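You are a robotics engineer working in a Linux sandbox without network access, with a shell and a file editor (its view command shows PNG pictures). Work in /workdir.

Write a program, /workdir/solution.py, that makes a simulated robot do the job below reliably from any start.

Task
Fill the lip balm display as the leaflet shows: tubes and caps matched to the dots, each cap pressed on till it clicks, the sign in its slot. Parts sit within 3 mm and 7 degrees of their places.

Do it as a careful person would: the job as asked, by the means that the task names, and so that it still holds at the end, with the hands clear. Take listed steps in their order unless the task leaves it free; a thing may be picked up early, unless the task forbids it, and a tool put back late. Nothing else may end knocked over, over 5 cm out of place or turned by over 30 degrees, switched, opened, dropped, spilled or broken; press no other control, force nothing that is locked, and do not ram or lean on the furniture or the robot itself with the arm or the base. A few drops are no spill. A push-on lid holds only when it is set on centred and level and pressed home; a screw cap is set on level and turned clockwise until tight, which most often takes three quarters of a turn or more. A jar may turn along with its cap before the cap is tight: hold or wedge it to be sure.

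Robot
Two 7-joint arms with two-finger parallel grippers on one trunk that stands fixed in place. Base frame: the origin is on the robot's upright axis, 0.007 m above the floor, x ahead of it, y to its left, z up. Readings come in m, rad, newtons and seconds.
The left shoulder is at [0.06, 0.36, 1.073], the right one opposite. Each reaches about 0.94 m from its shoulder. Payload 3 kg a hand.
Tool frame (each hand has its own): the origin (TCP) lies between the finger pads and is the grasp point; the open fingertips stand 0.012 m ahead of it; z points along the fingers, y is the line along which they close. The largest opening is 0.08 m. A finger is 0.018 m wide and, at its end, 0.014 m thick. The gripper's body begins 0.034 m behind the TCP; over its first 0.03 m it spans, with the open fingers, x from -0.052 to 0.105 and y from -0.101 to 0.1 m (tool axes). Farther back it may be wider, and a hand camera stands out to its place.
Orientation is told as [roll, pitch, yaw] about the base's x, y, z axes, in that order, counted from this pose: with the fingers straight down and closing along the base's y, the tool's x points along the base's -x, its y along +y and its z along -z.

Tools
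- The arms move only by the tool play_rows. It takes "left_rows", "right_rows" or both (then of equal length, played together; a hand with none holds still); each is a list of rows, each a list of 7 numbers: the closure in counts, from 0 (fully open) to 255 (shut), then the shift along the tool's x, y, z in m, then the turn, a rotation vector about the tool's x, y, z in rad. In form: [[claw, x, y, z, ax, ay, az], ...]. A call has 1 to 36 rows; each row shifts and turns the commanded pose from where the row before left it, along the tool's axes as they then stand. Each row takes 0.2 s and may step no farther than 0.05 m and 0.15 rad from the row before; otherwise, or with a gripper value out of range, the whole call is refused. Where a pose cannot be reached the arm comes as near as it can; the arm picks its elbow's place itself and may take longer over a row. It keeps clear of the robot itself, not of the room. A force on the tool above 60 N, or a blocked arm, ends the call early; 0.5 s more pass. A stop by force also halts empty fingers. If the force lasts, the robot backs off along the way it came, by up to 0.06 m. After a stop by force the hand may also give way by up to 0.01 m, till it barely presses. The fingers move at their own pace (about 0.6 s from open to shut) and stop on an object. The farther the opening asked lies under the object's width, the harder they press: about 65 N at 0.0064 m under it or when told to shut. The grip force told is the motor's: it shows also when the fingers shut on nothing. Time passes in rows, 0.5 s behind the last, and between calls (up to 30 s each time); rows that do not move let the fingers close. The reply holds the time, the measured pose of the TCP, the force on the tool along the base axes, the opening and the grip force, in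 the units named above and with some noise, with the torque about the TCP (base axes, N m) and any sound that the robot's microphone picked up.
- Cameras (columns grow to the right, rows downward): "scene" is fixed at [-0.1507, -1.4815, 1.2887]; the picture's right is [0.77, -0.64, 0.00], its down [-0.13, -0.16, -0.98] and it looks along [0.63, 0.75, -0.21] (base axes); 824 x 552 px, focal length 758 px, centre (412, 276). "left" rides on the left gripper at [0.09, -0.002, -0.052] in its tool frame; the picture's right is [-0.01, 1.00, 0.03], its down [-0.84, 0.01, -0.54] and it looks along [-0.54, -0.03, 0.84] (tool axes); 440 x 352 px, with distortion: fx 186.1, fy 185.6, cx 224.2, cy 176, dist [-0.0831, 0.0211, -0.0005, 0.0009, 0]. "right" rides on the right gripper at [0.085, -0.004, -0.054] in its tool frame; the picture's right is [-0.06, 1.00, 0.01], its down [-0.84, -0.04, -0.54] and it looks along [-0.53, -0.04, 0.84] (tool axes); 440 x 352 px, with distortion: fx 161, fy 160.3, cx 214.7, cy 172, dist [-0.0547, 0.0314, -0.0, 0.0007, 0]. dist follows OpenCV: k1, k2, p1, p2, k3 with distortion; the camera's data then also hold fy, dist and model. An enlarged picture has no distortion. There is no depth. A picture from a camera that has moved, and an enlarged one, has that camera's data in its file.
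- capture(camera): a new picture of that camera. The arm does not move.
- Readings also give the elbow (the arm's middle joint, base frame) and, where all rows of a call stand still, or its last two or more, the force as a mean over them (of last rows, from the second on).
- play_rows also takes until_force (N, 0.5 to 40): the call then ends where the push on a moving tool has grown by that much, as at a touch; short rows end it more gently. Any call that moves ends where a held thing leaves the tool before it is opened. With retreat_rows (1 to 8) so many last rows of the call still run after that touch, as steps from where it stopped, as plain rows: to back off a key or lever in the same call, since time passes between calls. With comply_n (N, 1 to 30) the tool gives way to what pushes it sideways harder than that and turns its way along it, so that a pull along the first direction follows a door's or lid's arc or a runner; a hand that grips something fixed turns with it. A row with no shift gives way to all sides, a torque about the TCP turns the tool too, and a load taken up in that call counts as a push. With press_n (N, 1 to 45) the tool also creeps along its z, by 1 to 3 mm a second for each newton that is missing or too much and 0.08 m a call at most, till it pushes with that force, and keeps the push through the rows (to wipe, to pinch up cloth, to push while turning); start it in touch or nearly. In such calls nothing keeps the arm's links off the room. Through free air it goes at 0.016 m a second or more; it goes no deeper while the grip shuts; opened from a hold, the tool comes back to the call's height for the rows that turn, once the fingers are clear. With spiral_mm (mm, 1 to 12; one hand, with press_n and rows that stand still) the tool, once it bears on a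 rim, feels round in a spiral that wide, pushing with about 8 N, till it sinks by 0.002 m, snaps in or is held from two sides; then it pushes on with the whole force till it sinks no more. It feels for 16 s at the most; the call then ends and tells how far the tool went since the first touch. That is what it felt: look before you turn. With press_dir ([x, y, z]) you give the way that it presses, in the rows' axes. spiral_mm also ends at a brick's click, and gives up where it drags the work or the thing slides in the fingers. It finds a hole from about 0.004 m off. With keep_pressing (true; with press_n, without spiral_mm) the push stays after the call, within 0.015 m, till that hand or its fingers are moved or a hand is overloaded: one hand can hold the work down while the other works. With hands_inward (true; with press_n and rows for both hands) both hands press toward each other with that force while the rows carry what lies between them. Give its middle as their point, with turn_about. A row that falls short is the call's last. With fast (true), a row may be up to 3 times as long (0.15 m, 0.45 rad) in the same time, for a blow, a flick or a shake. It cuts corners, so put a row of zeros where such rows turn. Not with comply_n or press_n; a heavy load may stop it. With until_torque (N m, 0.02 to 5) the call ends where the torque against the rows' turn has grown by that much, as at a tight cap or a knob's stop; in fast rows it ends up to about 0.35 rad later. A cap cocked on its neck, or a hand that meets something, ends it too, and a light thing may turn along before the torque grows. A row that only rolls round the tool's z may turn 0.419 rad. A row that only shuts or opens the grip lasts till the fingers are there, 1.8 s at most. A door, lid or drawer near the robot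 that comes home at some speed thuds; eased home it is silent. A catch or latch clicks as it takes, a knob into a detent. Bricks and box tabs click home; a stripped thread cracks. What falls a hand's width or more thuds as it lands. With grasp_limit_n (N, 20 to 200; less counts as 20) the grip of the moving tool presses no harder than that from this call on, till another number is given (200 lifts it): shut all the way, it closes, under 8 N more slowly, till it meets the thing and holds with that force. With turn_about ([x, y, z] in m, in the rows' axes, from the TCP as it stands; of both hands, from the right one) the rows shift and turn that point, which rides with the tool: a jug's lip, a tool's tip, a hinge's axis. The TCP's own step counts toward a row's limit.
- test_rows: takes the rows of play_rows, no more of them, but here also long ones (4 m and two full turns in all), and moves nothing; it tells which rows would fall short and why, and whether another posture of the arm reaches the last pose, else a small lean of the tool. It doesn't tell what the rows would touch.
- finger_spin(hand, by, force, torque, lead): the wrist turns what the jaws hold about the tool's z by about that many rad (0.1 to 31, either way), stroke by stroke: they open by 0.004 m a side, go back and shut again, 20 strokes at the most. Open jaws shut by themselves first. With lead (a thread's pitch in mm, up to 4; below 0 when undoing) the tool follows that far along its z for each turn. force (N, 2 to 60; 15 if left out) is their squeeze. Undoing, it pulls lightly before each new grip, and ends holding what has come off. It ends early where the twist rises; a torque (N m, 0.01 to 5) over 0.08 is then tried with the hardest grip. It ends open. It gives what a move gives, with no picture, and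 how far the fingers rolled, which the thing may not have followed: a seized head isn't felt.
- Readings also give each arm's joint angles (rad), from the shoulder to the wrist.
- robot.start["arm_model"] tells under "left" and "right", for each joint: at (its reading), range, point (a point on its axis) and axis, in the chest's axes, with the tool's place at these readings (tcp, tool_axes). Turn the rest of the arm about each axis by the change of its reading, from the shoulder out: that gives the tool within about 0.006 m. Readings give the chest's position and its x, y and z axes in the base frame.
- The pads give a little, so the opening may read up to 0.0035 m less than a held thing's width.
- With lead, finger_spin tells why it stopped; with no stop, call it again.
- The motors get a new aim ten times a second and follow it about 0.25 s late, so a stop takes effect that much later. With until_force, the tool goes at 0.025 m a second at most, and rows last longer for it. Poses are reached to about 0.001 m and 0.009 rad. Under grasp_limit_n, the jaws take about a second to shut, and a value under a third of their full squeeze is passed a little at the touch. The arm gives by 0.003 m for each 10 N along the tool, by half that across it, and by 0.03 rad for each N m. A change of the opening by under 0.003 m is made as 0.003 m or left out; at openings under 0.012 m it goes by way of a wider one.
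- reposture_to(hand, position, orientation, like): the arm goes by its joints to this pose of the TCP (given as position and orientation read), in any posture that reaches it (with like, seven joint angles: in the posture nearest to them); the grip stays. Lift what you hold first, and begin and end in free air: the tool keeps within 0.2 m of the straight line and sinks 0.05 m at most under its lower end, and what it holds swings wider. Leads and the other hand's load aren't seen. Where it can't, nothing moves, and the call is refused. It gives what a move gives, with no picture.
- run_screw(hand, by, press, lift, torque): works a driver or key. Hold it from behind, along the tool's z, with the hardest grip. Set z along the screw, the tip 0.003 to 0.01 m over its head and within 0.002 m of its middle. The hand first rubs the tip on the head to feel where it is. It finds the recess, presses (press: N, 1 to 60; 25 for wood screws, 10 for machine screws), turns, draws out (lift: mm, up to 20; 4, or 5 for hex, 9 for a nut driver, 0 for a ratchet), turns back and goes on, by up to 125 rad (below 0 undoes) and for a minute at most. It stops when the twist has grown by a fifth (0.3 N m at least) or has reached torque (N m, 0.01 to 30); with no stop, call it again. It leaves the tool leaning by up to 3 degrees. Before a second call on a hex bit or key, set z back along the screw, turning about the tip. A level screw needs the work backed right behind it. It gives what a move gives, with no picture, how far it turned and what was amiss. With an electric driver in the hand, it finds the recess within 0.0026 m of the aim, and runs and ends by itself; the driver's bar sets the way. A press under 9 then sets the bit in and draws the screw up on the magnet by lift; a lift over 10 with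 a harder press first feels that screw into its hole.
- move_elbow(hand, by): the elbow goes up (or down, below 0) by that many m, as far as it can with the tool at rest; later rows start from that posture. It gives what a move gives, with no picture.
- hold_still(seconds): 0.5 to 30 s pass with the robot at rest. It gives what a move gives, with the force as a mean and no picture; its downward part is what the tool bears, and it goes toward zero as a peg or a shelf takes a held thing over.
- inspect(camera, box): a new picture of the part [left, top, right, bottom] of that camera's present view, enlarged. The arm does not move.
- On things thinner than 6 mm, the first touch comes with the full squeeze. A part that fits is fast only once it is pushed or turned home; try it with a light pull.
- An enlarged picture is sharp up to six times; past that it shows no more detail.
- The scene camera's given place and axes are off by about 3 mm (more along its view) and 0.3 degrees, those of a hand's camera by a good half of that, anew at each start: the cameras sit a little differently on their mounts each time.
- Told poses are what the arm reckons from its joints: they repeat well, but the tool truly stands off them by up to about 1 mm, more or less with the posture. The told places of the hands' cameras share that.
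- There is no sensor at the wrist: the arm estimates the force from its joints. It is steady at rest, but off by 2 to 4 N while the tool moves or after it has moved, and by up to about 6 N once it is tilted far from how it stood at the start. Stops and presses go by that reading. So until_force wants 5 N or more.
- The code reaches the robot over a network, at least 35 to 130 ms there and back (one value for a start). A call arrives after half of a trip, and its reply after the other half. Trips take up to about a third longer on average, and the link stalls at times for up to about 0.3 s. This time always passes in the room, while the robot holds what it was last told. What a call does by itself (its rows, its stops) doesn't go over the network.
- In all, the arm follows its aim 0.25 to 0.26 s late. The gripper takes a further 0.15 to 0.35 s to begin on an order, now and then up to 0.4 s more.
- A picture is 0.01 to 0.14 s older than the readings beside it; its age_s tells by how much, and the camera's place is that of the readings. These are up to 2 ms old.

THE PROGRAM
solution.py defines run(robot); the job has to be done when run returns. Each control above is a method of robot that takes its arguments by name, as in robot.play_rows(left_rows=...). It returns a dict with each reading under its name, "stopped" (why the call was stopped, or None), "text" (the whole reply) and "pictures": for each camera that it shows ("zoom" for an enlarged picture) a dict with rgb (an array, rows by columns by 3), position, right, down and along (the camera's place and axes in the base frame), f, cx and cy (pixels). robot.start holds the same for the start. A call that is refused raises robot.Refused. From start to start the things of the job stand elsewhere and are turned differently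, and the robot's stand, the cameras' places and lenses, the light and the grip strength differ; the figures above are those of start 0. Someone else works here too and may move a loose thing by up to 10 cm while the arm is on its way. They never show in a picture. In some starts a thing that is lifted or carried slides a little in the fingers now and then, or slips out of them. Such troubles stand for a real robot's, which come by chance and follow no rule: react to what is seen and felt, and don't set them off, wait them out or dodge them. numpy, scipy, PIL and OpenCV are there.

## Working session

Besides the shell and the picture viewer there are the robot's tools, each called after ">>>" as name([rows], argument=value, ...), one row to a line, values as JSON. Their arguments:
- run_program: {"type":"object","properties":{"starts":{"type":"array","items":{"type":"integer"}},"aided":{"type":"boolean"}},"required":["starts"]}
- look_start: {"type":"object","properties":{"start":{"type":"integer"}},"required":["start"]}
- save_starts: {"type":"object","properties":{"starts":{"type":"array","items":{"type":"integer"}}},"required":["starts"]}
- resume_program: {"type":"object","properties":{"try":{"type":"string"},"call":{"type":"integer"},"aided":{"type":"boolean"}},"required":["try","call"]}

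Start 0 reads:
clock: 0.0
left_position: [0.5547, 0.1403, 1.0156]
left_orientation: [0.0, 0.0, 0.0]
left_ft_force: [0.0, 0.0, 0.0]
left_ft_torque: [0.0, 0.0, 0.0]
left_width: 0.0801
left_gripper_force: 0.0
left_joint angles: [0.323, 0.042, 0.096, 2.168, -0.005, 0.932, 0.421]
left_elbow: [0.148, 0.322, 1.3851]
right_position: [0.4563, -0.256, 1.0359]
right_orientation: [0.0, 0.0, 0.002]
right_ft_force: [0.0, 0.0, 0.0]
right_ft_torque: [0.0, 0.0, 0.0]
right_width: 0.0801
right_gripper_force: 0.0
right_joint angles: [0.127, -0.379, 0.126, 2.562, 0.056, 0.958, 0.211]
right_elbow: [0.0181, -0.3548, 1.3971]
chest position: [-0.0001, -0.0002, 1.0729]
chest axes: [[1.0, 0.0, 0.0], [0.0, 1.0, 0.0], [0.0, 0.0, 1.0]]
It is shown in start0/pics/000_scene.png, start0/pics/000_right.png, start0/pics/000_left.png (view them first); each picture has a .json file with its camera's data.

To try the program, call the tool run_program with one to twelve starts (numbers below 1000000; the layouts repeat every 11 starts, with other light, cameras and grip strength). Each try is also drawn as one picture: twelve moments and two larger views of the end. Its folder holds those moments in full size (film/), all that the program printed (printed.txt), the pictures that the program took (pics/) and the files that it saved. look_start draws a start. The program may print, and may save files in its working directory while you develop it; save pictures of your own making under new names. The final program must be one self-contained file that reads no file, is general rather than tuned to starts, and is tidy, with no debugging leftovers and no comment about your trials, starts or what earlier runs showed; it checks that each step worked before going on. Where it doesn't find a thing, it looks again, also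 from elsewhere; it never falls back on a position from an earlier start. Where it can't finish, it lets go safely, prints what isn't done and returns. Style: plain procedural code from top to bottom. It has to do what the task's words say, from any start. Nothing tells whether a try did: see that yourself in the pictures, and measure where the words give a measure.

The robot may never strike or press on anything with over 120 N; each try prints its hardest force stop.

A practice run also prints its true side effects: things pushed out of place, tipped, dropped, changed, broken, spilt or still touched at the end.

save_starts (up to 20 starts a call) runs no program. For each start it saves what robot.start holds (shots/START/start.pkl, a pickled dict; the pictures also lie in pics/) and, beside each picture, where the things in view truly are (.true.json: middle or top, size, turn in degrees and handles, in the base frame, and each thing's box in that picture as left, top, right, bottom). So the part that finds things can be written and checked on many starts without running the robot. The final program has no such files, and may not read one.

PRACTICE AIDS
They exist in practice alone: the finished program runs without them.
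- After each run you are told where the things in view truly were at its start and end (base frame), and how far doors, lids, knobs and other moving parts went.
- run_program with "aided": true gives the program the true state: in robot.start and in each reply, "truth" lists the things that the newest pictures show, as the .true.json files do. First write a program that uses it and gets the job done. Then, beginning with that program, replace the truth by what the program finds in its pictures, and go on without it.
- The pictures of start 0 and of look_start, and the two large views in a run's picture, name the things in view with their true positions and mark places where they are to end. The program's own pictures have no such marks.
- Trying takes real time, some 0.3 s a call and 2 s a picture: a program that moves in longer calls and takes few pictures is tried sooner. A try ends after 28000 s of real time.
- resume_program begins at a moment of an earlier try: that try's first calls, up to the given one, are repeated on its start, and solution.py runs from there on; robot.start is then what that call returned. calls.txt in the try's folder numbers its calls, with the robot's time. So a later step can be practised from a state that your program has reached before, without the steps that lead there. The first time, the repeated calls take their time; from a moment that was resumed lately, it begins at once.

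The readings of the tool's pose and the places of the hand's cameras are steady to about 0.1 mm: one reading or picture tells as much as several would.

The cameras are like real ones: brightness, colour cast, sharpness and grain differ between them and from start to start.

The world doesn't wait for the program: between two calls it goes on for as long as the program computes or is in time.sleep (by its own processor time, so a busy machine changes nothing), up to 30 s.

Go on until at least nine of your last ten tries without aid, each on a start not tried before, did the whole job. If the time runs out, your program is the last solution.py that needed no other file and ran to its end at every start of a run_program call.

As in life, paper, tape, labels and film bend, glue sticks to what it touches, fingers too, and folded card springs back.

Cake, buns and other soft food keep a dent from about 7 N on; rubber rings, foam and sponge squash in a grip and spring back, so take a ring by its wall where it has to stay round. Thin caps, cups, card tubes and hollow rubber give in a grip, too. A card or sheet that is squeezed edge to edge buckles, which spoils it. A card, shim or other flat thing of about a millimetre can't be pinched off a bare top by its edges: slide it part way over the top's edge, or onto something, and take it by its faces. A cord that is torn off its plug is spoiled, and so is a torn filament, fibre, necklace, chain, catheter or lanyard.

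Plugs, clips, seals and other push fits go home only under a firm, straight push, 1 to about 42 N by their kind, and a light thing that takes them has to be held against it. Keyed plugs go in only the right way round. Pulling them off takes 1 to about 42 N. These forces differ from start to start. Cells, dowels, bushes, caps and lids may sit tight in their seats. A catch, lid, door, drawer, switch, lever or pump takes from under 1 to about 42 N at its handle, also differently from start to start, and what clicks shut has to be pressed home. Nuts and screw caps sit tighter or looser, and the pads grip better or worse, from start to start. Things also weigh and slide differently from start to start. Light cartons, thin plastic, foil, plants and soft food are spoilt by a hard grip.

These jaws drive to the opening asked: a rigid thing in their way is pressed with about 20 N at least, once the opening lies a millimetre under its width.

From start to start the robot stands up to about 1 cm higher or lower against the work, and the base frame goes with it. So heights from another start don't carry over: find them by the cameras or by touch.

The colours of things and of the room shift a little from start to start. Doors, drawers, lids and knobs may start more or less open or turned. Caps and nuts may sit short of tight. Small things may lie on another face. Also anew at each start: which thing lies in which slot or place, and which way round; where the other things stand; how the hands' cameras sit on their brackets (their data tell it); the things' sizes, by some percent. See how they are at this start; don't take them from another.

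```bash
cd /workdir; ls -laR . | head -50; cat start0/pics/*.json; nproc; python3 -c "import cv2, numpy, scipy; print(cv2.__version__, numpy.__version__, scipy.__version__)"
```

```text
.:
total 16
drwxr-xr-x  4 agent agent 4096 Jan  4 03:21 .
drwxr-xr-x 22 root  root  4096 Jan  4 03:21 ..
drwxr-xr-x  2 agent agent 4096 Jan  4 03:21 pics
drwxr-xr-x  3 agent agent 4096 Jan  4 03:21 start0

./pics:
total 8
drwxr-xr-x 2 agent agent 4096 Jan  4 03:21 .
drwxr-xr-x 4 agent agent 4096 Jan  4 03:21 ..

./start0:
total 12
drwxr-xr-x 3 agent agent 4096 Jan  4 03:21 .
drwxr-xr-x 4 agent agent 4096 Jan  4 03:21 ..
drwxr-xr-x 2 agent agent 4096 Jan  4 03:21 pics

./start0/pics:
total 1192
drwxr-xr-x 2 agent agent   4096 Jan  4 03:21 .
drwxr-xr-x 3 agent agent   4096 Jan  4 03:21 ..
-rw-r--r-- 1 agent agent    277 Jan  1  1970 000_left.json
-rw-r--r-- 1 agent agent 264276 Jan  1  1970 000_left.png
-rw-r--r-- 1 agent agent    276 Jan  1  1970 000_right.json
-rw-r--r-- 1 agent agent 251102 Jan  1  1970 000_right.png
-rw-r--r-- 1 agent agent    198 Jan  1  1970 000_scene.json
-rw-r--r-- 1 agent agent 679830 Jan  1  1970 000_scene.png
{"position": [0.4635, 0.1391, 1.0671], "right": [0.0066, 0.9995, -0.0321], "down": [0.8428, 0.0117, 0.5381], "along": [0.5381, -0.0307, -0.8423], "f": 186.1, "cx": 224.2, "cy": 176.0, "fy": 185.6, "dist": [-0.0831, 0.0211, -0.0005, 0.0009, 0], "model": "radial", "age_s": 0.05}{"position": [0.3701, -0.2608, 1.0899], "right": [0.0537, 0.9985, -0.011], "down": [0.8434, -0.0396, 0.5357], "along": [0.5345, -0.0381, -0.8443], "f": 161.0, "cx": 214.7, "cy": 172.0, "fy": 160.3, "dist": [-0.0547, 0.0314, -0.0, 0.0007, 0], "model": "radial", "age_s": 0.037}{"position": [-0.1507, -1.4815, 1.2887], "right": [0.7676, -0.6409, 0.0], "down": [-0.134, -0.1604, -0.9779], "along":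 [0.6268, 0.7507, -0.209], "f": 758.3, "cx": 412.0, "cy": 276.0, "age_s": 0.109}2
4.12.0 2.3.5 1.16.1
```

View /workdir/start0/pics/000_scene.png

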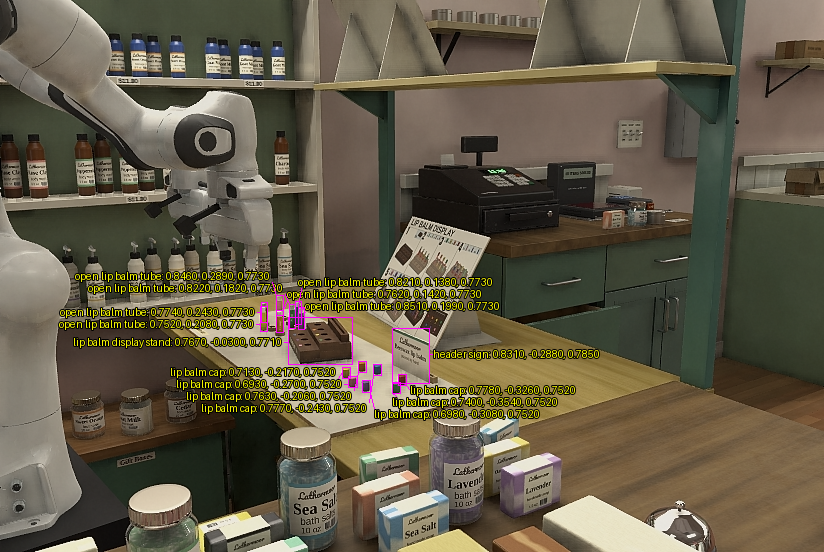

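View /workdir/start0/pics/000_right.png

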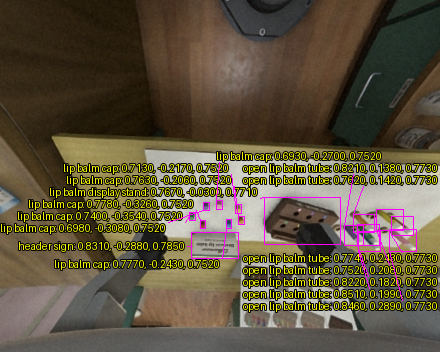

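View /workdir/start0/pics/000_left.png

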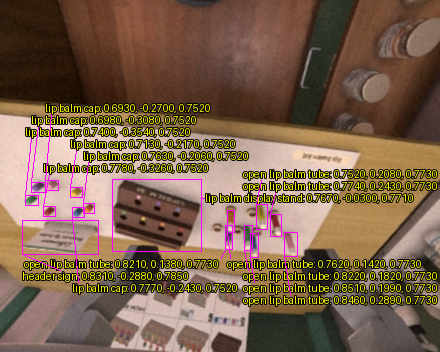

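>>> save_starts(starts=[0,1,2,3,4,5,6,7,8,9,10,11,12,13,14,15,16,17,18,19])

```text
shots/0: start.pkl, pics/000_scene.true.json, pics/000_right.true.json, pics/000_left.true.json
shots/1: start.pkl, pics/000_scene.true.json, pics/000_right.true.json, pics/000_left.true.json
shots/2: start.pkl, pics/000_scene.true.json, pics/000_right.true.json, pics/000_left.true.json
shots/3: start.pkl, pics/000_scene.true.json, pics/000_right.true.json, pics/000_left.true.json
shots/4: start.pkl, pics/000_scene.true.json, pics/000_right.true.json, pics/000_left.true.json
shots/5: start.pkl, pics/000_scene.true.json, pics/000_right.true.json, pics/000_left.true.json
shots/6: start.pkl, pics/000_scene.true.json, pics/000_right.true.json, pics/000_left.true.json
shots/7: start.pkl, pics/000_scene.true.json, pics/000_right.true.json, pics/000_left.true.json
shots/8: start.pkl, pics/000_scene.true.json, pics/000_right.true.json, pics/000_left.true.json
shots/9: start.pkl, pics/000_scene.true.json, pics/000_right.true.json, pics/000_left.true.json
shots/10: start.pkl, pics/000_scene.true.json, pics/000_right.true.json, pics/000_left.true.json
shots/11: start.pkl, pics/000_scene.true.json, pics/000_right.true.json, pics/000_left.true.json
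shots/12: start.pkl, pics/000_scene.true.json, pics/000_right.true.json, pics/000_left.true.json
shots/13: start.pkl, pics/000_scene.true.json, pics/000_right.true.json, pics/000_left.true.json
shots/14: start.pkl, pics/000_scene.true.json, pics/000_right.true.json, pics/000_left.true.json
shots/15: start.pkl, pics/000_scene.true.json, pics/000_right.true.json, pics/000_left.true.json
shots/16: start.pkl, pics/000_scene.true.json, pics/000_right.true.json, pics/000_left.true.json
shots/17: start.pkl, pics/000_scene.true.json, pics/000_right.true.json, pics/000_left.true.json
shots/18: start.pkl, pics/000_scene.true.json, pics/000_right.true.json, pics/000_left.true.json
shots/19: start.pkl, pics/000_scene.true.json, pics/000_right.true.json, pics/000_left.true.json
```

```bash
cd /workdir; ls shots/0 shots/0/pics; cat shots/0/pics/000_scene.true.json; echo; python3 -c "
import pickle
s=pickle.load(open('shots/0/start.pkl','rb'))
for k,v in s.items():
    if k=='pictures':
        for c,p in v.items(): print(c,{a:(b if a!='rgb' else b.shape) for a,b in p.items()})
    else: print(k,':',v)
"
```

```text
shots/0:
pics
start.pkl

shots/0/pics:
000_left.json
000_left.png
000_left.true.json
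000_right.json
000_right.png
000_right.true.json
000_scene.json
000_scene.png
000_scene.true.json
{"time_s": 0.0, "things": [{"name": "lip balm display stand", "centre": [0.767, -0.03, 0.771], "size": [0.175, 0.117, 0.057], "yaw": -112.0, "tilt": 0, "foot_top_z": [0.742, 0.8], "box": [288, 317, 352, 364]}, {"name": "open lip balm tube", "centre": [0.774, 0.243, 0.773], "size": [0.016, 0.016, 0.062], "yaw": -137.0, "tilt": 0, "foot_top_z": [0.742, 0.804], "box": [261, 302, 267, 322]}, {"name": "open lip balm tube", "centre": [0.762, 0.142, 0.773], "size": [0.016, 0.016, 0.062], "yaw": -21.0, "tilt": 0, "foot_top_z": [0.742, 0.804], "box": [276, 310, 283, 332]}, {"name": "open lip balm tube", "centre": [0.752, 0.208, 0.773], "size": [0.016, 0.016, 0.062], "yaw": -92.0, "tilt": 0, "foot_top_z": [0.742, 0.804], "box": [260, 306, 267, 331]}, {"name": "open lip balm tube", "centre": [0.822, 0.182, 0.773], "size": [0.016, 0.016, 0.062], "yaw": -41.0, "tilt": 0, "foot_top_z": [0.742, 0.804], "box": [289, 304, 295, 328]}, {"name": "open lip balm tube", "centre": [0.851, 0.199, 0.773], "size": [0.016, 0.016, 0.062], "yaw": 37.0, "tilt": 0, "foot_top_z": [0.742, 0.804], "box": [295, 301, 301, 324]}, {"name": "open lip balm tube", "centre": [0.821, 0.138, 0.773], "size": [0.016, 0.016, 0.062], "yaw": 179.0, "tilt": 0, "foot_top_z": [0.742, 0.804], "box": [298, 307, 304, 329]}, {"name": "open lip balm tube", "centre": [0.846, 0.289, 0.773], "size": [0.016, 0.016, 0.062], "yaw": -151.0, "tilt": 0, "foot_top_z": [0.742, 0.804], "box": [276, 295, 283, 315]}, {"name": "header sign", "centre": [0.831, -0.288, 0.785], "size": [0.136, 0.002, 0.086], "yaw": 85.0, "tilt": 0, "foot_top_z": [0.742, 0.828], "box": [392, 328, 429, 383]}, {"name": "lip balm cap", "centre": [0.778, -0.326, 0.752],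 "size": [0.016, 0.016, 0.019], "yaw": -119.0, "tilt": 0, "foot_top_z": [0.742, 0.761], "box": [398, 374, 406, 385]}, {"name": "lip balm cap", "centre": [0.763, -0.206, 0.752], "size": [0.016, 0.016, 0.019], "yaw": -35.0, "tilt": 0, "foot_top_z": [0.742, 0.761], "box": [358, 361, 366, 372]}, {"name": "lip balm cap", "centre": [0.713, -0.217, 0.752], "size": [0.016, 0.016, 0.019], "yaw": 14.0, "tilt": 0, "foot_top_z": [0.742, 0.761], "box": [342, 367, 350, 378]}, {"name": "lip balm cap", "centre": [0.74, -0.354, 0.752], "size": [0.016, 0.016, 0.019], "yaw": -17.0, "tilt": 0, "foot_top_z": [0.742, 0.761], "box": [392, 382, 400, 393]}, {"name": "lip balm cap", "centre": [0.777, -0.243, 0.752], "size": [0.016, 0.016, 0.019], "yaw": 148.0, "tilt": 0, "foot_top_z": [0.742, 0.761], "box": [373, 364, 381, 375]}, {"name": "lip balm cap", "centre": [0.698, -0.308, 0.752], "size": [0.016, 0.016, 0.019], "yaw": -150.0, "tilt": 0, "foot_top_z": [0.742, 0.761], "box": [362, 380, 370, 392]}, {"name": "lip balm cap", "centre": [0.693, -0.27, 0.752], "size": [0.016, 0.016, 0.019], "yaw": -51.0, "tilt": 0, "foot_top_z": [0.742, 0.761], "box": [348, 376, 357, 387]}]}
stopped : None
text : clock: 0.0
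left_position: [0.5547, 0.1403, 1.0156]
left_orientation: [0.0, 0.0, 0.0]
left_ft_force: [0.0, 0.0, 0.0]
left_ft_torque: [0.0, 0.0, 0.0]
left_width: 0.0801
left_gripper_force: 0.0
left_joint angles: [0.323, 0.042, 0.096, 2.168, -0.005, 0.932, 0.421]
left_elbow: [0.148, 0.322, 1.3851]
right_position: [0.4563, -0.256, 1.0359]
right_orientation: [0.0, 0.0, 0.002]
right_ft_force: [0.0, 0.0, 0.0]
right_ft_torque: [0.0, 0.0, 0.0]
right_width: 0.0801
right_gripper_force: 0.0
right_joint angles: [0.127, -0.379, 0.126, 2.562, 0.056, 0.958, 0.211]
right_elbow: [0.0181, -0.3548, 1.3971]
chest position: [-0.0001, -0.0002, 1.0729]
chest axes: [[1.0, 0.0, 0.0], [0.0, 1.0, 0.0], [0.0, 0.0, 1.0]]
clock : 0.0
left_position : [0.5547, 0.1403, 1.0156]
left_orientation : [0.0, 0.0, 0.0]
left_ft_force : [0.0, 0.0, 0.0]
left_ft_torque : [0.0, 0.0, 0.0]
left_width : 0.0801
left_gripper_force : 0.0
left_joint angles : [0.323, 0.042, 0.096, 2.168, -0.005, 0.932, 0.421]
left_elbow : [0.148, 0.322, 1.3851]
right_position : [0.4563, -0.256, 1.0359]
right_orientation : [0.0, 0.0, 0.002]
right_ft_force : [0.0, 0.0, 0.0]
right_ft_torque : [0.0, 0.0, 0.0]
right_width : 0.0801
right_gripper_force : 0.0
right_joint angles : [0.127, -0.379, 0.126, 2.562, 0.056, 0.958, 0.211]
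right_elbow : [0.0181, -0.3548, 1.3971]
chest position : [-0.0001, -0.0002, 1.0729]
chest axes : [[1.0, 0.0, 0.0], [0.0, 1.0, 0.0], [0.0, 0.0, 1.0]]
scene {'position': array([-0.1507, -1.4815,  1.2887]), 'right': array([ 0.7676, -0.6409,  0.    ]), 'down': array([-0.134 , -0.1604, -0.9779]), 'along': array([ 0.6268,  0.7507, -0.209 ]), 'f': 758.3, 'cx': 412.0, 'cy': 276.0, 'age_s': 0.109, 'rgb': (552, 824, 3)}
right {'position': array([ 0.3701, -0.2608,  1.0899]), 'right': array([ 0.0537,  0.9985, -0.011 ]), 'down': array([ 0.8434, -0.0396,  0.5357]), 'along': array([ 0.5345, -0.0381, -0.8443]), 'f': 161.0, 'cx': 214.7, 'cy': 172.0, 'fy': 160.3, 'dist': array([-0.0547,  0.0314, -0.    ,  0.0007,  0.    ]), 'model': 'radial', 'age_s': 0.037, 'rgb': (352, 440, 3)}
left {'position': array([0.4635, 0.1391, 1.0671]), 'right': array([ 0.0066,  0.9995, -0.0321]), 'down': array([0.8428, 0.0117, 0.5381]), 'along': array([ 0.5381, -0.0307, -0.8423]), 'f': 186.1, 'cx': 224.2, 'cy': 176.0, 'fy': 185.6, 'dist': array([-0.0831,  0.0211, -0.0005,  0.0009,  0.    ]), 'model': 'radial', 'age_s': 0.05, 'rgb': (352, 440, 3)}
arm_model : {'left': {'at': [0.32236, 0.04171, 0.09617, 2.1684, -0.00489, 0.93131, 0.4215], 'range': [[-2.86234, 2.86234], [-1.72788, 1.72788], [-2.86234, 2.86234], [0.10472, 3.03687], [-2.86234, 2.86234], [-0.57596, 3.12414], [-3.64774, 2.07694]], 'point': [[0.06, 0.36, 0.0], [0.06, 0.36, 0.0], [0.0725, 0.3558, 0.3157], [0.1478, 0.3223, 0.3123], [0.4741, 0.1765, 0.1495], [0.4741, 0.1765, 0.1495], [0.5545, 0.1405, 0.0425]], 'axis': [[0.0, 0.0, -1.0], [0.3168, 0.9485, 0.0], [-0.0396, 0.0132, -0.9991], [0.4064, 0.9137, -0.004], [-0.7324, 0.3283, 0.5965], [0.4091, 0.9125, 0.0], [-0.0003, 0.0002, 1.0]], 'slides': [False, False, False, False, False, False, False], 'tcp': [0.5545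, 0.1404, -0.0575], 'tool_axes': [[-1.0, -0.0001, -0.0003], [-0.0001, 1.0, -0.0002], [0.0003, -0.0002, -1.0]]}, 'right': {'at': [0.12811, -0.37891, 0.12566, 2.56162, 0.0562, 0.95784, 0.21101], 'range': [[-2.86234, 2.86234], [-1.72788, 1.72788], [-2.86234, 2.86234], [0.10472, 3.03687], [-2.86234, 2.86234], [-0.57596, 3.12414], [-3.64774, 2.07694]], 'point': [[0.06, -0.36, 0.0], [0.06, -0.36, 0.0], [-0.0559, -0.3749, 0.2936], [0.0182, -0.355, 0.3239], [0.3704, -0.2743, 0.17], [0.3704, -0.2743, 0.17], [0.4564, -0.2558, 0.063]], 'axis': [[0.0, 0.0, 1.0], [-0.1277, 0.9918, 0.0], [-0.3669, -0.0472, 0.9291], [-0.2421, 0.9691, -0.0463], [0.7992, 0.1721, -0.576], [-0.2109, 0.9775, -0.0005], [-0.0007, -0.0006, -1.0]], 'slides': [False, False, False, False, False, False, False], 'tcp': [0.4563, -0.2559, -0.037], 'tool_axes': [[-1.0, -0.0015, 0.0007], [-0.0015, 1.0, -0.0006], [-0.0007, -0.0006, -1.0]]}}
```

View /workdir/shots/0/pics/000_scene.png

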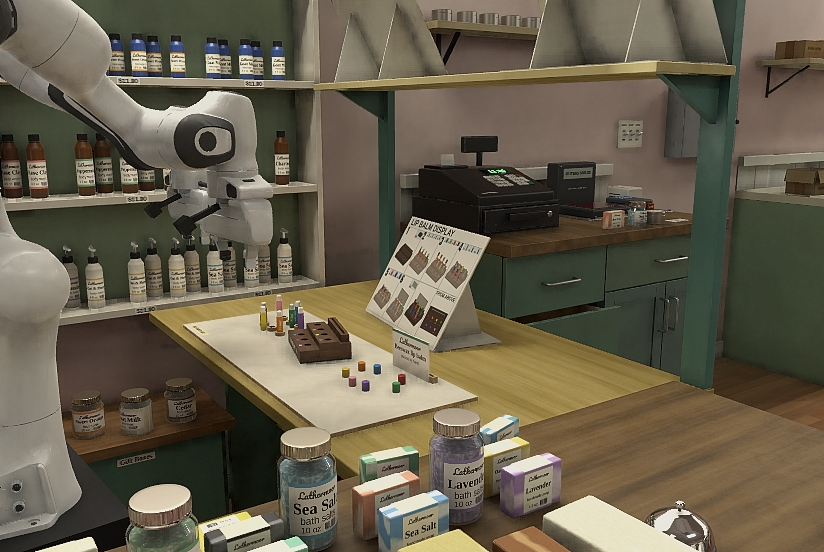

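```bash
cd /workdir; mkdir -p v; cat > summ.py <<'E'
import json,pickle,numpy as np,sys,glob
for s in range(20):
    st=pickle.load(open(f'shots/{s}/start.pkl','rb'))
    T={}
    for c in ['scene','left','right']:
        for t in json.load(open(f'shots/{s}/pics/000_{c}.true.json'))['things']:
            T[(t['name'],tuple(t['centre']))]=t
    print('---',s,st['left_position'],st['right_position'],st['left_orientation'],st['right_orientation'],st['pictures']['scene']['position'], st['pictures']['left']['f'],st['pictures']['right']['f'])
    for n in sorted(set(k[0] for k in T)):
        L=[t for k,t in T.items() if k[0]==n]
        C=np.array([t['centre'] for t in L])
        print('  ',n,len(L),C.min(0),C.max(0) if len(L)>1 else L[0]['yaw'],L[0]['size'],L[0]['foot_top_z'],set(t['tilt'] for t in L))
E
python3 summ.py
python3 - <<'E'
from PIL import Image
ims=[Image.open(f'/workdir/shots/{s}/pics/000_scene.png').resize((618,414)) for s in range(12)]
W=Image.new('RGB',(618*3,414*4))
for i,im in enumerate(ims): W.paste(im,((i%3)*618,(i//3)*414))
W.save('/workdir/v/scenes.png')
E
```

```text
--- 0 [0.5547, 0.1403, 1.0156] [0.4563, -0.256, 1.0359] [0.0, 0.0, 0.0] [0.0, 0.0, 0.002] [-0.1507 -1.4815  1.2887] 186.1 161.0
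   header sign 1 [ 0.831 -0.288  0.785] 85.0 [0.136, 0.002, 0.086] [0.742, 0.828] {0}
   lip balm cap 7 [ 0.693 -0.354  0.752] [ 0.778 -0.206  0.752] [0.016, 0.016, 0.019] [0.742, 0.761] {0}
   lip balm display stand 1 [ 0.767 -0.03   0.771] -112.0 [0.175, 0.117, 0.057] [0.742, 0.8] {0}
   open lip balm tube 7 [0.752 0.138 0.773] [0.851 0.289 0.773] [0.016, 0.016, 0.062] [0.742, 0.804] {0}
--- 1 [0.6011, 0.1678, 1.0392] [0.4937, -0.2325, 1.0642] [0.0, -0.002, 0.0] [0.0, 0.0, -0.002] [-0.0788 -0.0045  1.525 ] 172.8 194.5
   header sign 1 [ 0.872 -0.28   0.8  ] 86.0 [0.132, 0.002, 0.083] [0.758, 0.841] {0}
   lip balm cap 7 [ 0.733 -0.338  0.768] [ 0.815 -0.205  0.768] [0.016, 0.016, 0.018] [0.758, 0.777] {0}
   lip balm display stand 1 [ 0.787 -0.039  0.786] -98.0 [0.17, 0.113, 0.056] [0.758, 0.814] {0}
   open lip balm tube 7 [0.757 0.129 0.789] [0.846 0.277 0.789] [0.015, 0.015, 0.06] [0.758, 0.819] {0}
--- 2 [0.6014, 0.1215, 1.0816] [0.5041, -0.2801, 1.086] [0.0, -0.002, 0.001] [0.0, 0.0, 0.0] [-0.0804 -0.0078  1.5222] 187.0 185.5
   header sign 1 [ 0.871 -0.317  0.793] 85.0 [0.139, 0.002, 0.087] [0.749, 0.837] {0}
   lip balm cap 7 [ 0.734 -0.379  0.759] [ 0.814 -0.244  0.759] [0.016, 0.016, 0.019] [0.749, 0.769] {0}
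   lip balm display stand 1 [ 0.781 -0.065  0.779] -86.0 [0.179, 0.119, 0.059] [0.749, 0.808] {0}
   open lip balm tube 7 [0.752 0.095 0.781] [0.872 0.245 0.781] [0.016, 0.016, 0.064] [0.749, 0.813] {0}
--- 3 [0.4228, 0.2988, 1.0938] [0.535, -0.1704, 1.059] [0.0, -0.002, 0.0] [0.0, 0.0, 0.0] [-0.0804  0.0082  1.5222] 206.4 176.7
   header sign 1 [ 0.866 -0.101  0.781] 105.0 [0.129, 0.002, 0.081] [0.741, 0.822] {0}
   lip balm cap 7 [ 0.742 -0.155  0.75 ] [ 0.838 -0.033  0.75 ] [0.015, 0.015, 0.018] [0.741, 0.759] {0}
   lip balm display stand 1 [0.766 0.146 0.768] -104.0 [0.166, 0.111, 0.054] [0.741, 0.795] {0}
   open lip balm tube 7 [0.716 0.278 0.77 ] [0.812 0.423 0.77 ] [0.015, 0.015, 0.059] [0.741, 0.8] {0}
--- 4 [0.516, 0.1556, 1.0902] [0.5388, -0.3458, 0.9957] [0.0, 0.0, 0.0] [0.0, -0.002, 0.002] [-0.0825 -0.0115  1.5188] 167.6 196.8
   header sign 1 [ 0.851 -0.303  0.781] 84.0 [0.129, 0.002, 0.081] [0.741, 0.822] {0}
   lip balm cap 7 [ 0.724 -0.385  0.75 ] [ 0.807 -0.222  0.75 ] [0.015, 0.015, 0.018] [0.741, 0.759] {0}
   lip balm display stand 1 [ 0.789 -0.059  0.768] -88.0 [0.166, 0.111, 0.054] [0.741, 0.795] {0}
   open lip balm tube 7 [0.747 0.099 0.77 ] [0.846 0.243 0.77 ] [0.015, 0.015, 0.059] [0.741, 0.8] {0}
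--- 5 [0.5357, 0.2882, 1.0209] [0.5403, -0.2307, 1.0918] [-0.002, 0.0, 0.001] [0.0, 0.0, 0.0] [-0.3587 -2.3039  2.2127] 161.9 168.8
   header sign 1 [ 0.865 -0.219  0.792] 90.0 [0.131, 0.002, 0.082] [0.751, 0.833] {0}
   lip balm cap 7 [ 0.727 -0.297  0.76 ] [ 0.821 -0.142  0.76 ] [0.016, 0.016, 0.018] [0.751, 0.769] {0}
   lip balm display stand 1 [0.806 0.038 0.778] -108.0 [0.169, 0.112, 0.055] [0.751, 0.806] {0}
   open lip balm tube 7 [0.744 0.18  0.781] [0.826 0.336 0.781] [0.015, 0.015, 0.06] [0.751, 0.81] {0}
--- 6 [0.5793, 0.3002, 1.1004] [0.5651, -0.1671, 1.0524] [0.0, -0.002, 0.0] [0.0, 0.0, 0.0] [ 0.5054 -1.5684  1.585 ] 156.3 189.9
   header sign 1 [ 0.887 -0.112  0.781] 93.0 [0.135, 0.002, 0.085] [0.739, 0.824] {0}
   lip balm cap 7 [ 0.751 -0.18   0.748] [ 0.825 -0.04   0.748] [0.016, 0.016, 0.019] [0.739, 0.758] {0}
   lip balm display stand 1 [0.785 0.104 0.767] -103.0 [0.174, 0.116, 0.057] [0.739, 0.796] {0}
   open lip balm tube 7 [0.729 0.278 0.77 ] [0.808 0.42  0.77 ] [0.015, 0.015, 0.062] [0.739, 0.801] {0}
--- 7 [0.6255, 0.2921, 1.0798] [0.6248, -0.2912, 1.0979] [0.0, 0.0, -0.002] [0.0, 0.0, -0.002] [ 0.1994 -0.5225  1.2868] 205.4 206.6
   header sign 1 [ 0.881 -0.231  0.785] 88.0 [0.137, 0.002, 0.086] [0.742, 0.828] {0}
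   lip balm cap 7 [ 0.723 -0.292  0.752] [ 0.813 -0.15   0.752] [0.016, 0.016, 0.019] [0.742, 0.761] {0}
   lip balm display stand 1 [ 0.779 -0.002  0.771] -77.0 [0.176, 0.117, 0.058] [0.742, 0.8] {0}
   open lip balm tube 7 [0.763 0.172 0.773] [0.832 0.306 0.773] [0.016, 0.016, 0.063] [0.742, 0.805] {0}
--- 8 [0.5198, 0.2122, 1.0324] [0.5496, -0.2221, 1.0939] [0.0, 0.002, 0.0] [0.0, 0.0, 0.0] [-0.4075 -2.4611  1.5973] 154.7 157.0
   header sign 1 [ 0.904 -0.167  0.78 ] 93.0 [0.129, 0.002, 0.081] [0.739, 0.82] {0}
   lip balm cap 7 [ 0.75  -0.27   0.748] [ 0.837 -0.114  0.748] [0.015, 0.015, 0.018] [0.739, 0.757] {0}
   lip balm display stand 1 [0.806 0.076 0.766] -69.0 [0.166, 0.111, 0.055] [0.739, 0.794] {0}
   open lip balm tube 7 [0.74  0.209 0.769] [0.82  0.33  0.769] [0.015, 0.015, 0.059] [0.739, 0.798] {0}
--- 9 [0.6387, 0.2525, 1.0798] [0.5791, -0.3062, 1.0825] [0.0, 0.0, 0.0] [0.0, 0.0, 0.0] [-0.0796 -0.0069  1.5236] 183.2 214.1
   header sign 1 [ 0.838 -0.284  0.796] 80.0 [0.134, 0.002, 0.084] [0.754, 0.839] {0}
   lip balm cap 7 [ 0.707 -0.34   0.763] [ 0.798 -0.196  0.763] [0.016, 0.016, 0.019] [0.754, 0.773] {0}
   lip balm display stand 1 [ 0.779 -0.052  0.782] -107.0 [0.173, 0.115, 0.057] [0.754, 0.811] {0}
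   open lip balm tube 7 [0.763 0.117 0.785] [0.839 0.267 0.785] [0.015, 0.015, 0.061] [0.754, 0.816] {0}
--- 10 [0.5579, 0.1846, 1.049] [0.643, -0.2405, 1.0804] [0.0, 0.0, 0.0] [0.0, 0.0, 0.0] [-0.0795  0.0045  1.5235] 170.7 226.3
   header sign 1 [ 0.897 -0.224  0.791] 91.0 [0.139, 0.002, 0.087] [0.748, 0.835] {0}
   lip balm cap 7 [ 0.733 -0.296  0.757] [ 0.808 -0.165  0.757] [0.016, 0.016, 0.019] [0.748, 0.767] {0}
   lip balm display stand 1 [0.777 0.019 0.777] -93.0 [0.179, 0.119, 0.059] [0.748, 0.806] {0}
   open lip balm tube 7 [0.744 0.181 0.779] [0.834 0.335 0.779] [0.016, 0.016, 0.063] [0.748, 0.811] {0}
--- 11 [0.5362, 0.1908, 1.0404] [0.4899, -0.2857, 0.9979] [0.0, 0.0, 0.0] [0.002, -0.003, -0.005] [-1.1328 -1.5342  2.3078] 157.4 160.0
   header sign 1 [ 0.831 -0.288  0.785] 85.0 [0.136, 0.002, 0.086] [0.742, 0.828] {0}
   lip balm cap 7 [ 0.693 -0.354  0.752] [ 0.778 -0.206  0.752] [0.016, 0.016, 0.019] [0.742, 0.761] {0}
   lip balm display stand 1 [ 0.767 -0.03   0.771] -112.0 [0.175, 0.117, 0.057] [0.742, 0.8] {0}
   open lip balm tube 7 [0.752 0.139 0.773] [0.851 0.29  0.773] [0.016, 0.016, 0.062] [0.742, 0.804] {0}
--- 12 [0.532, 0.199, 1.0382] [0.533, -0.3217, 1.0455] [0.0, 0.0, 0.0] [0.0, 0.0, 0.0] [-0.0796 -0.0019  1.523 ] 198.4 197.5
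   header sign 1 [ 0.872 -0.28   0.8  ] 86.0 [0.132, 0.002, 0.083] [0.758, 0.841] {0}
   lip balm cap 7 [ 0.733 -0.337  0.768] [ 0.815 -0.205  0.768] [0.016, 0.016, 0.018] [0.758, 0.777] {0}
   lip balm display stand 1 [ 0.787 -0.038  0.786] -98.0 [0.17, 0.113, 0.056] [0.758, 0.814] {0}
   open lip balm tube 7 [0.757 0.13  0.789] [0.846 0.278 0.789] [0.015, 0.015, 0.06] [0.758, 0.819] {0}
--- 13 [0.6601, 0.2078, 1.1112] [0.5992, -0.307, 1.0281] [0.0, 0.0, 0.001] [0.0, 0.0, 0.0] [ 0.4064 -1.8109  1.5348] 159.8 196.3
   header sign 1 [ 0.871 -0.317  0.793] 85.0 [0.139, 0.002, 0.087] [0.749, 0.837] {0}
   lip balm cap 7 [ 0.734 -0.379  0.759] [ 0.814 -0.244  0.759] [0.016, 0.016, 0.019] [0.749, 0.769] {0}
   lip balm display stand 1 [ 0.781 -0.065  0.779] -86.0 [0.179, 0.119, 0.059] [0.749, 0.808] {0}
   open lip balm tube 7 [0.752 0.095 0.781] [0.872 0.245 0.781] [0.016, 0.016, 0.064] [0.749, 0.813] {0}
--- 14 [0.5317, 0.3902, 1.0531] [0.5312, -0.1744, 1.0615] [0.0, 0.0, 0.0] [0.0, 0.0, -0.002] [ 0.8466 -0.9632  1.3576] 184.7 189.8
   header sign 1 [ 0.866 -0.101  0.781] 105.0 [0.129, 0.002, 0.081] [0.741, 0.822] {0}
   lip balm cap 7 [ 0.742 -0.155  0.75 ] [ 0.838 -0.033  0.75 ] [0.015, 0.015, 0.018] [0.741, 0.759] {0}
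   lip balm display stand 1 [0.766 0.146 0.768] -104.0 [0.166, 0.111, 0.054] [0.741, 0.795] {0}
   open lip balm tube 7 [0.716 0.278 0.77 ] [0.812 0.423 0.77 ] [0.015, 0.015, 0.059] [0.741, 0.8] {0}
--- 15 [0.5017, 0.1341, 1.0952] [0.4914, -0.2752, 1.0978] [0.0, 0.0, 0.0] [0.0, 0.0, 0.0] [ 0.3162 -0.8228  1.3185] 166.5 160.8
   header sign 1 [ 0.851 -0.303  0.781] 84.0 [0.129, 0.002, 0.081] [0.741, 0.822] {0}
   lip balm cap 7 [ 0.724 -0.385  0.75 ] [ 0.807 -0.223  0.75 ] [0.015, 0.015, 0.018] [0.741, 0.759] {0}
   lip balm display stand 1 [ 0.789 -0.06   0.768] -88.0 [0.166, 0.111, 0.054] [0.741, 0.795] {0}
   open lip balm tube 7 [0.747 0.099 0.77 ] [0.846 0.242 0.77 ] [0.015, 0.015, 0.059] [0.741, 0.8] {0}
--- 16 [0.3617, 0.6523, 1.1046] [0.5017, -0.2612, 1.0917] [0.0, 0.0, 0.0] [0.0, 0.0, -0.001] [ 0.3881 -0.9318  1.3314] 157.2 180.8
   header sign 1 [ 0.865 -0.219  0.792] 90.0 [0.131, 0.002, 0.082] [0.751, 0.833] {0}
   lip balm cap 7 [ 0.727 -0.297  0.76 ] [ 0.821 -0.142  0.76 ] [0.016, 0.016, 0.018] [0.751, 0.769] {0}
   lip balm display stand 1 [0.806 0.038 0.778] -108.0 [0.169, 0.112, 0.055] [0.751, 0.806] {0}
   open lip balm tube 7 [0.744 0.18  0.781] [0.826 0.336 0.781] [0.015, 0.015, 0.06] [0.751, 0.81] {0}
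--- 17 [0.4331, 0.3019, 1.081] [0.5372, -0.1245, 1.0853] [0.0, 0.0, 0.002] [0.0, 0.0, 0.0] [-0.0738  0.0021  1.5388] 166.9 184.6
   header sign 1 [ 0.887 -0.112  0.781] 93.0 [0.135, 0.002, 0.085] [0.739, 0.824] {0}
   lip balm cap 7 [ 0.751 -0.18   0.748] [ 0.825 -0.04   0.748] [0.016, 0.016, 0.019] [0.739, 0.758] {0}
   lip balm display stand 1 [0.785 0.104 0.767] -103.0 [0.174, 0.116, 0.057] [0.739, 0.796] {0}
   open lip balm tube 7 [0.729 0.278 0.77 ] [0.808 0.42  0.77 ] [0.015, 0.015, 0.062] [0.739, 0.801] {0}
--- 18 [0.5329, 0.2547, 1.0476] [0.5626, -0.3362, 1.0728] [0.0, 0.0, 0.002] [0.0, 0.0, 0.0] [ 0.1624 -0.5273  1.1578] 181.0 172.5
   header sign 1 [ 0.881 -0.231  0.785] 88.0 [0.137, 0.002, 0.086] [0.742, 0.828] {0}
   lip balm cap 7 [ 0.723 -0.292  0.752] [ 0.814 -0.15   0.752] [0.016, 0.016, 0.019] [0.742, 0.761] {0}
   lip balm display stand 1 [ 0.779 -0.002  0.771] -77.0 [0.176, 0.117, 0.058] [0.742, 0.8] {0}
   open lip balm tube 7 [0.763 0.172 0.773] [0.831 0.306 0.773] [0.016, 0.016, 0.063] [0.742, 0.805] {0}
--- 19 [0.5886, 0.3371, 1.0601] [0.5825, -0.1761, 1.0038] [0.0, 0.0, 0.0] [0.0, 0.0, 0.002] [ 0.4449 -0.7914  1.3148] 179.6 220.7
   header sign 1 [ 0.904 -0.166  0.78 ] 93.0 [0.129, 0.002, 0.081] [0.739, 0.82] {0}
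   lip balm cap 7 [ 0.75  -0.269  0.748] [ 0.837 -0.113  0.748] [0.015, 0.015, 0.018] [0.739, 0.757] {0}
   lip balm display stand 1 [0.806 0.076 0.766] -69.0 [0.166, 0.111, 0.055] [0.739, 0.794] {0}
   open lip balm tube 7 [0.74  0.209 0.769] [0.82  0.33  0.769] [0.015, 0.015, 0.059] [0.739, 0.798] {0}
```

View /workdir/v/scenes.png

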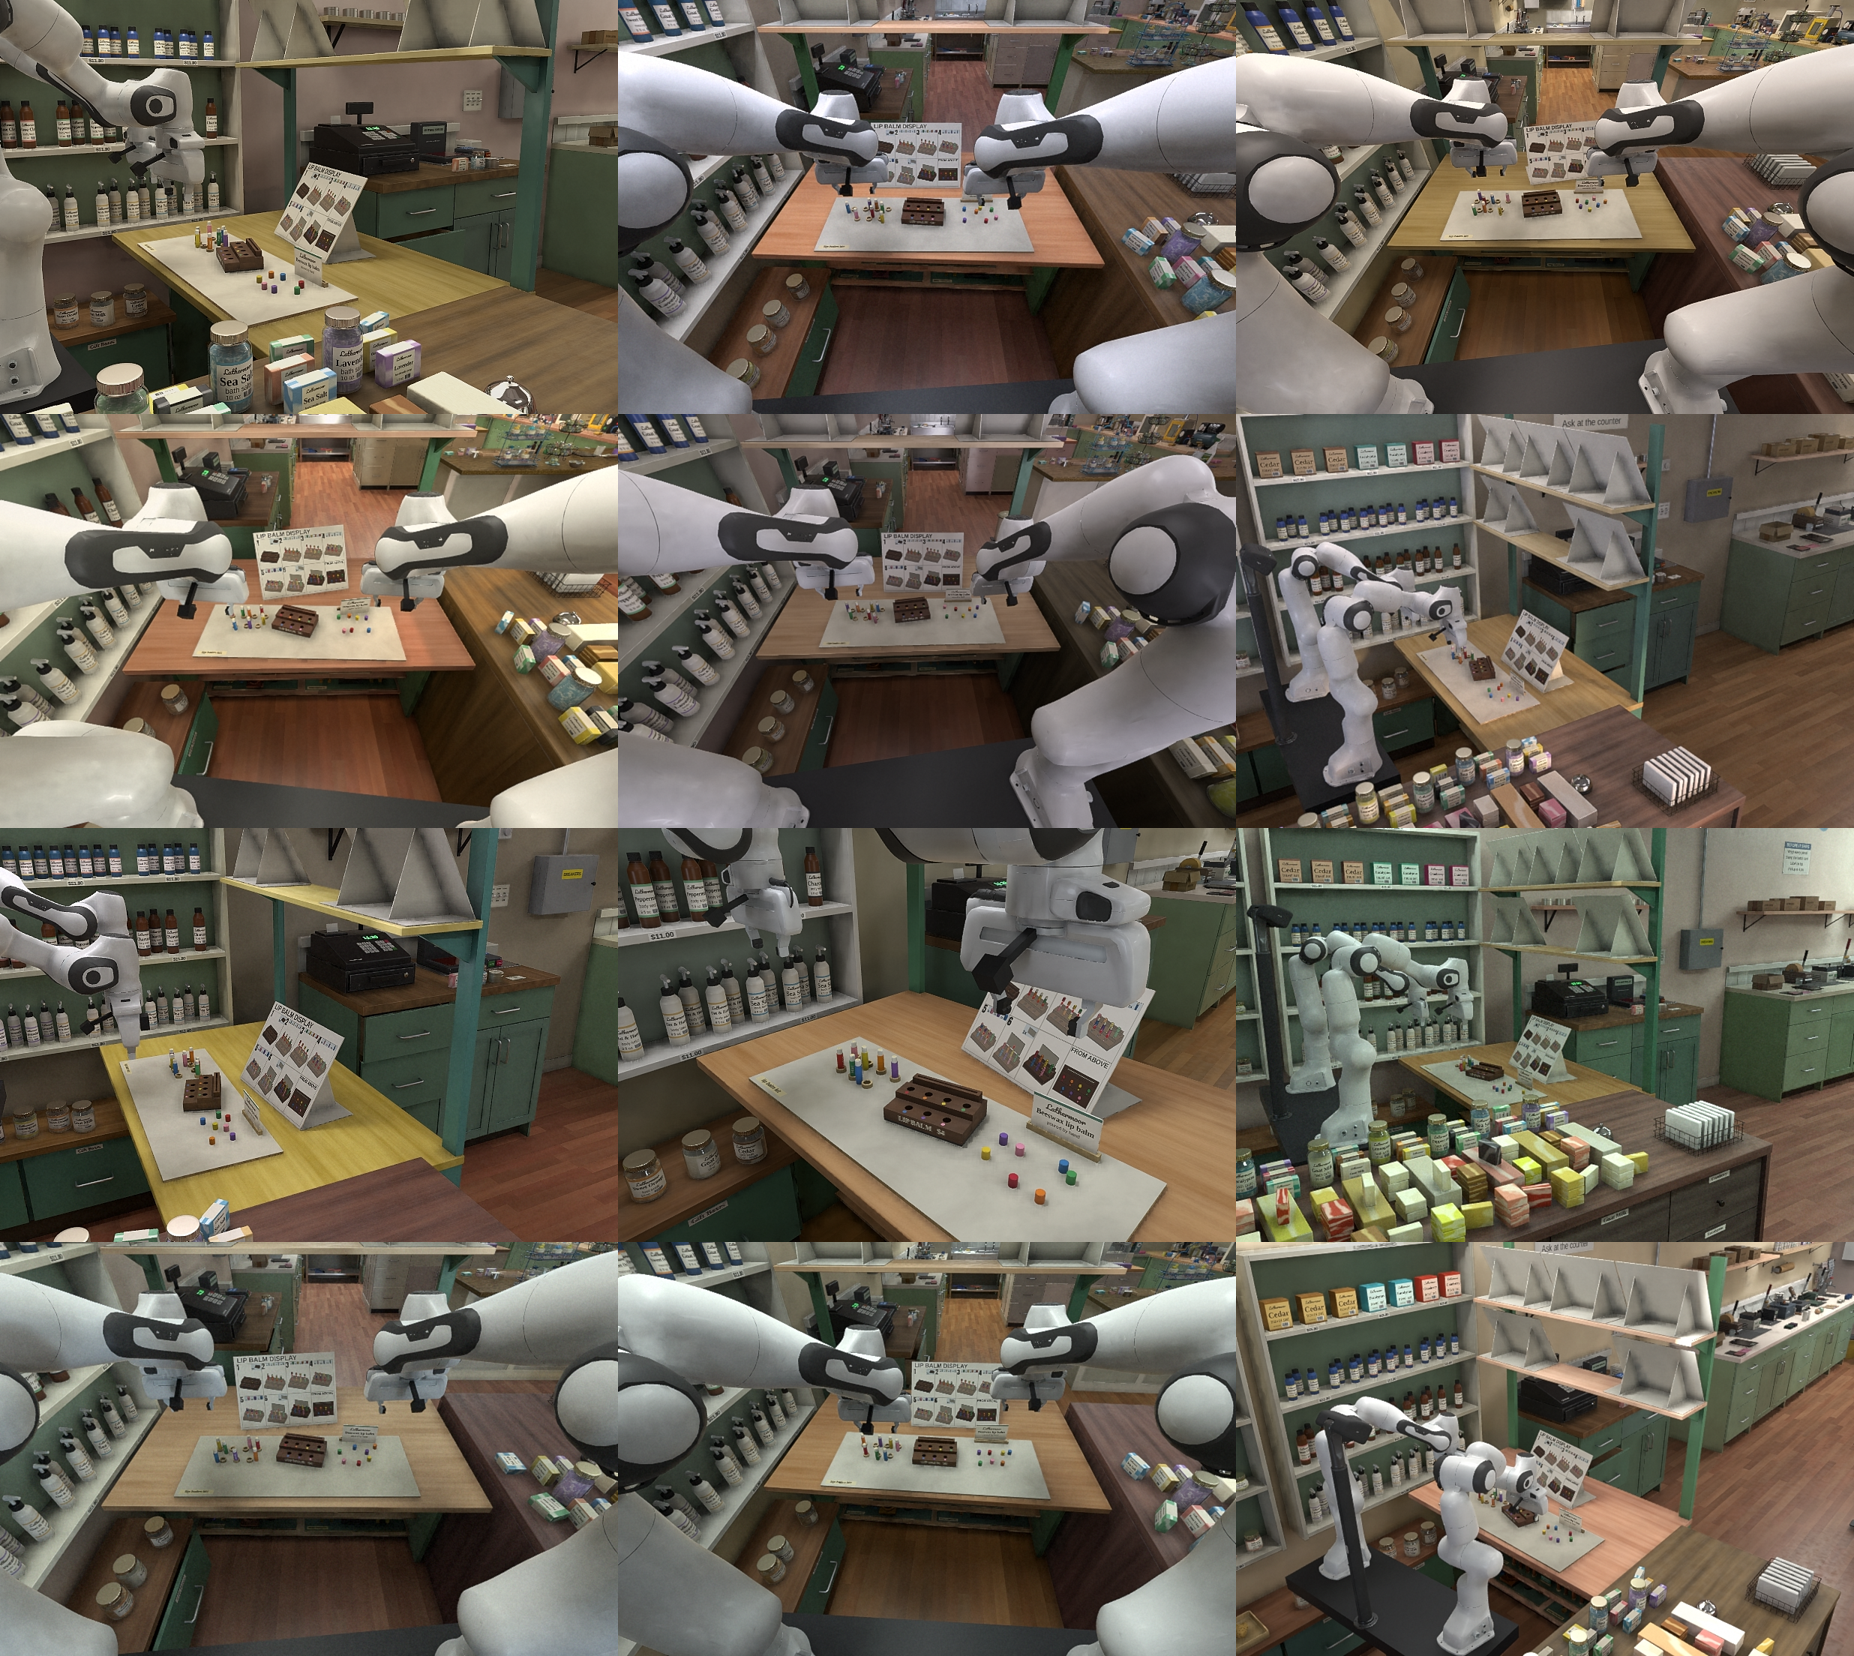

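```bash
cd /workdir; cat > lib0.py <<'E'
import numpy as np, cv2, pickle
from scipy.spatial.transform import Rotation as Rot
R0=np.diag([-1.,1.,-1.])
def ori(roll=0,pitch=0,yaw=0): return Rot.from_euler('xyz',[roll,pitch,yaw]).as_matrix()@R0
S={}
def note(r):
    S['last']=r
    return r
def pose(h):
    r=S['last']; return np.array(r[h+'_position']),ori(*r[h+'_orientation'])
def rows_to(p,R,p1,R1,claw,step=0.04,ang=0.12):
    rv=Rot.from_matrix(R.T@R1).as_rotvec()
    n=int(max(1,np.ceil(np.linalg.norm(p1-p)/step),np.ceil(np.linalg.norm(rv)/ang)))
    rows=[];Rc=R
    for i in range(n):
        d=Rc.T@((p1-p)/n); rows.append([claw,*map(float,d),*map(float,rv/n)]); Rc=Rc@Rot.from_rotvec(rv/n).as_matrix()
    return rows
def move(robot,h,p1,R1,claw=0,step=0.04,**kw):
    p,R=pose(h)
    rows=rows_to(p,R,np.array(p1,float),R1,claw,step)
    for i in range(0,len(rows),36):
        r=note(robot.play_rows(**{h+'_rows':rows[i:i+36]},**kw))
    print(h,'->',np.round(p1,4),r[h+'_position'],r[h+'_orientation'],r['stopped'],r[h+'_ft_force'],r[h+'_width'],r['clock'],list(r.get('pictures',{})))
    return r
def keep(name,r):
    pickle.dump(r,open(name+'.pkl','wb'))
    for c,p in r['pictures'].items():
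        cv2.imwrite(f'{name}_{c}.png',p['rgb'][:,:,::-1])
E
cat lib0.py > solution.py; cat >> solution.py <<'E'
def run(robot):
    note(robot.start)
    r=robot.inspect(camera='scene',box=[320,150,480,260]); keep('leaf_scene',r); print(r['text']); print({k:v for k,v in r['pictures']['zoom'].items() if k!='rgb'}, r['pictures']['zoom']['rgb'].shape)
    r=move(robot,'right',[0.55,-0.35,1.05],ori()); print(r['text'])
    r=move(robot,'left',[0.75,0.0,1.0],ori(0,-0.6,0))
    r=robot.capture(camera='left'); keep('a',r); print(r['text'])
    r=robot.inspect(camera='left',box=[110,60,330,236]); keep('a_z',r); print({k:v for k,v in r['pictures']['zoom'].items() if k!='rgb'}, r['pictures']['zoom']['rgb'].shape)
    r=move(robot,'left',[0.78,-0.04,0.90],ori(0,0,0))
    r=robot.capture(camera='left'); keep('b',r)
    r=robot.inspect(camera='left',box=[110,20,330,196]); keep('b_z',r)
    r=move(robot,'left',[0.78,0.2,0.90],ori(0,0,0))
    r=robot.capture(camera='left'); keep('c',r)
    r=robot.inspect(camera='left',box=[110,20,330,196]); keep('c_z',r)
    r=move(robot,'right',[0.78,-0.28,0.92],ori(0,0,0))
    r=robot.capture(camera='right'); keep('d',r)
    r=robot.inspect(camera='right',box=[110,20,330,196]); keep('d_z',r)
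E
```

```text
(no output)
```

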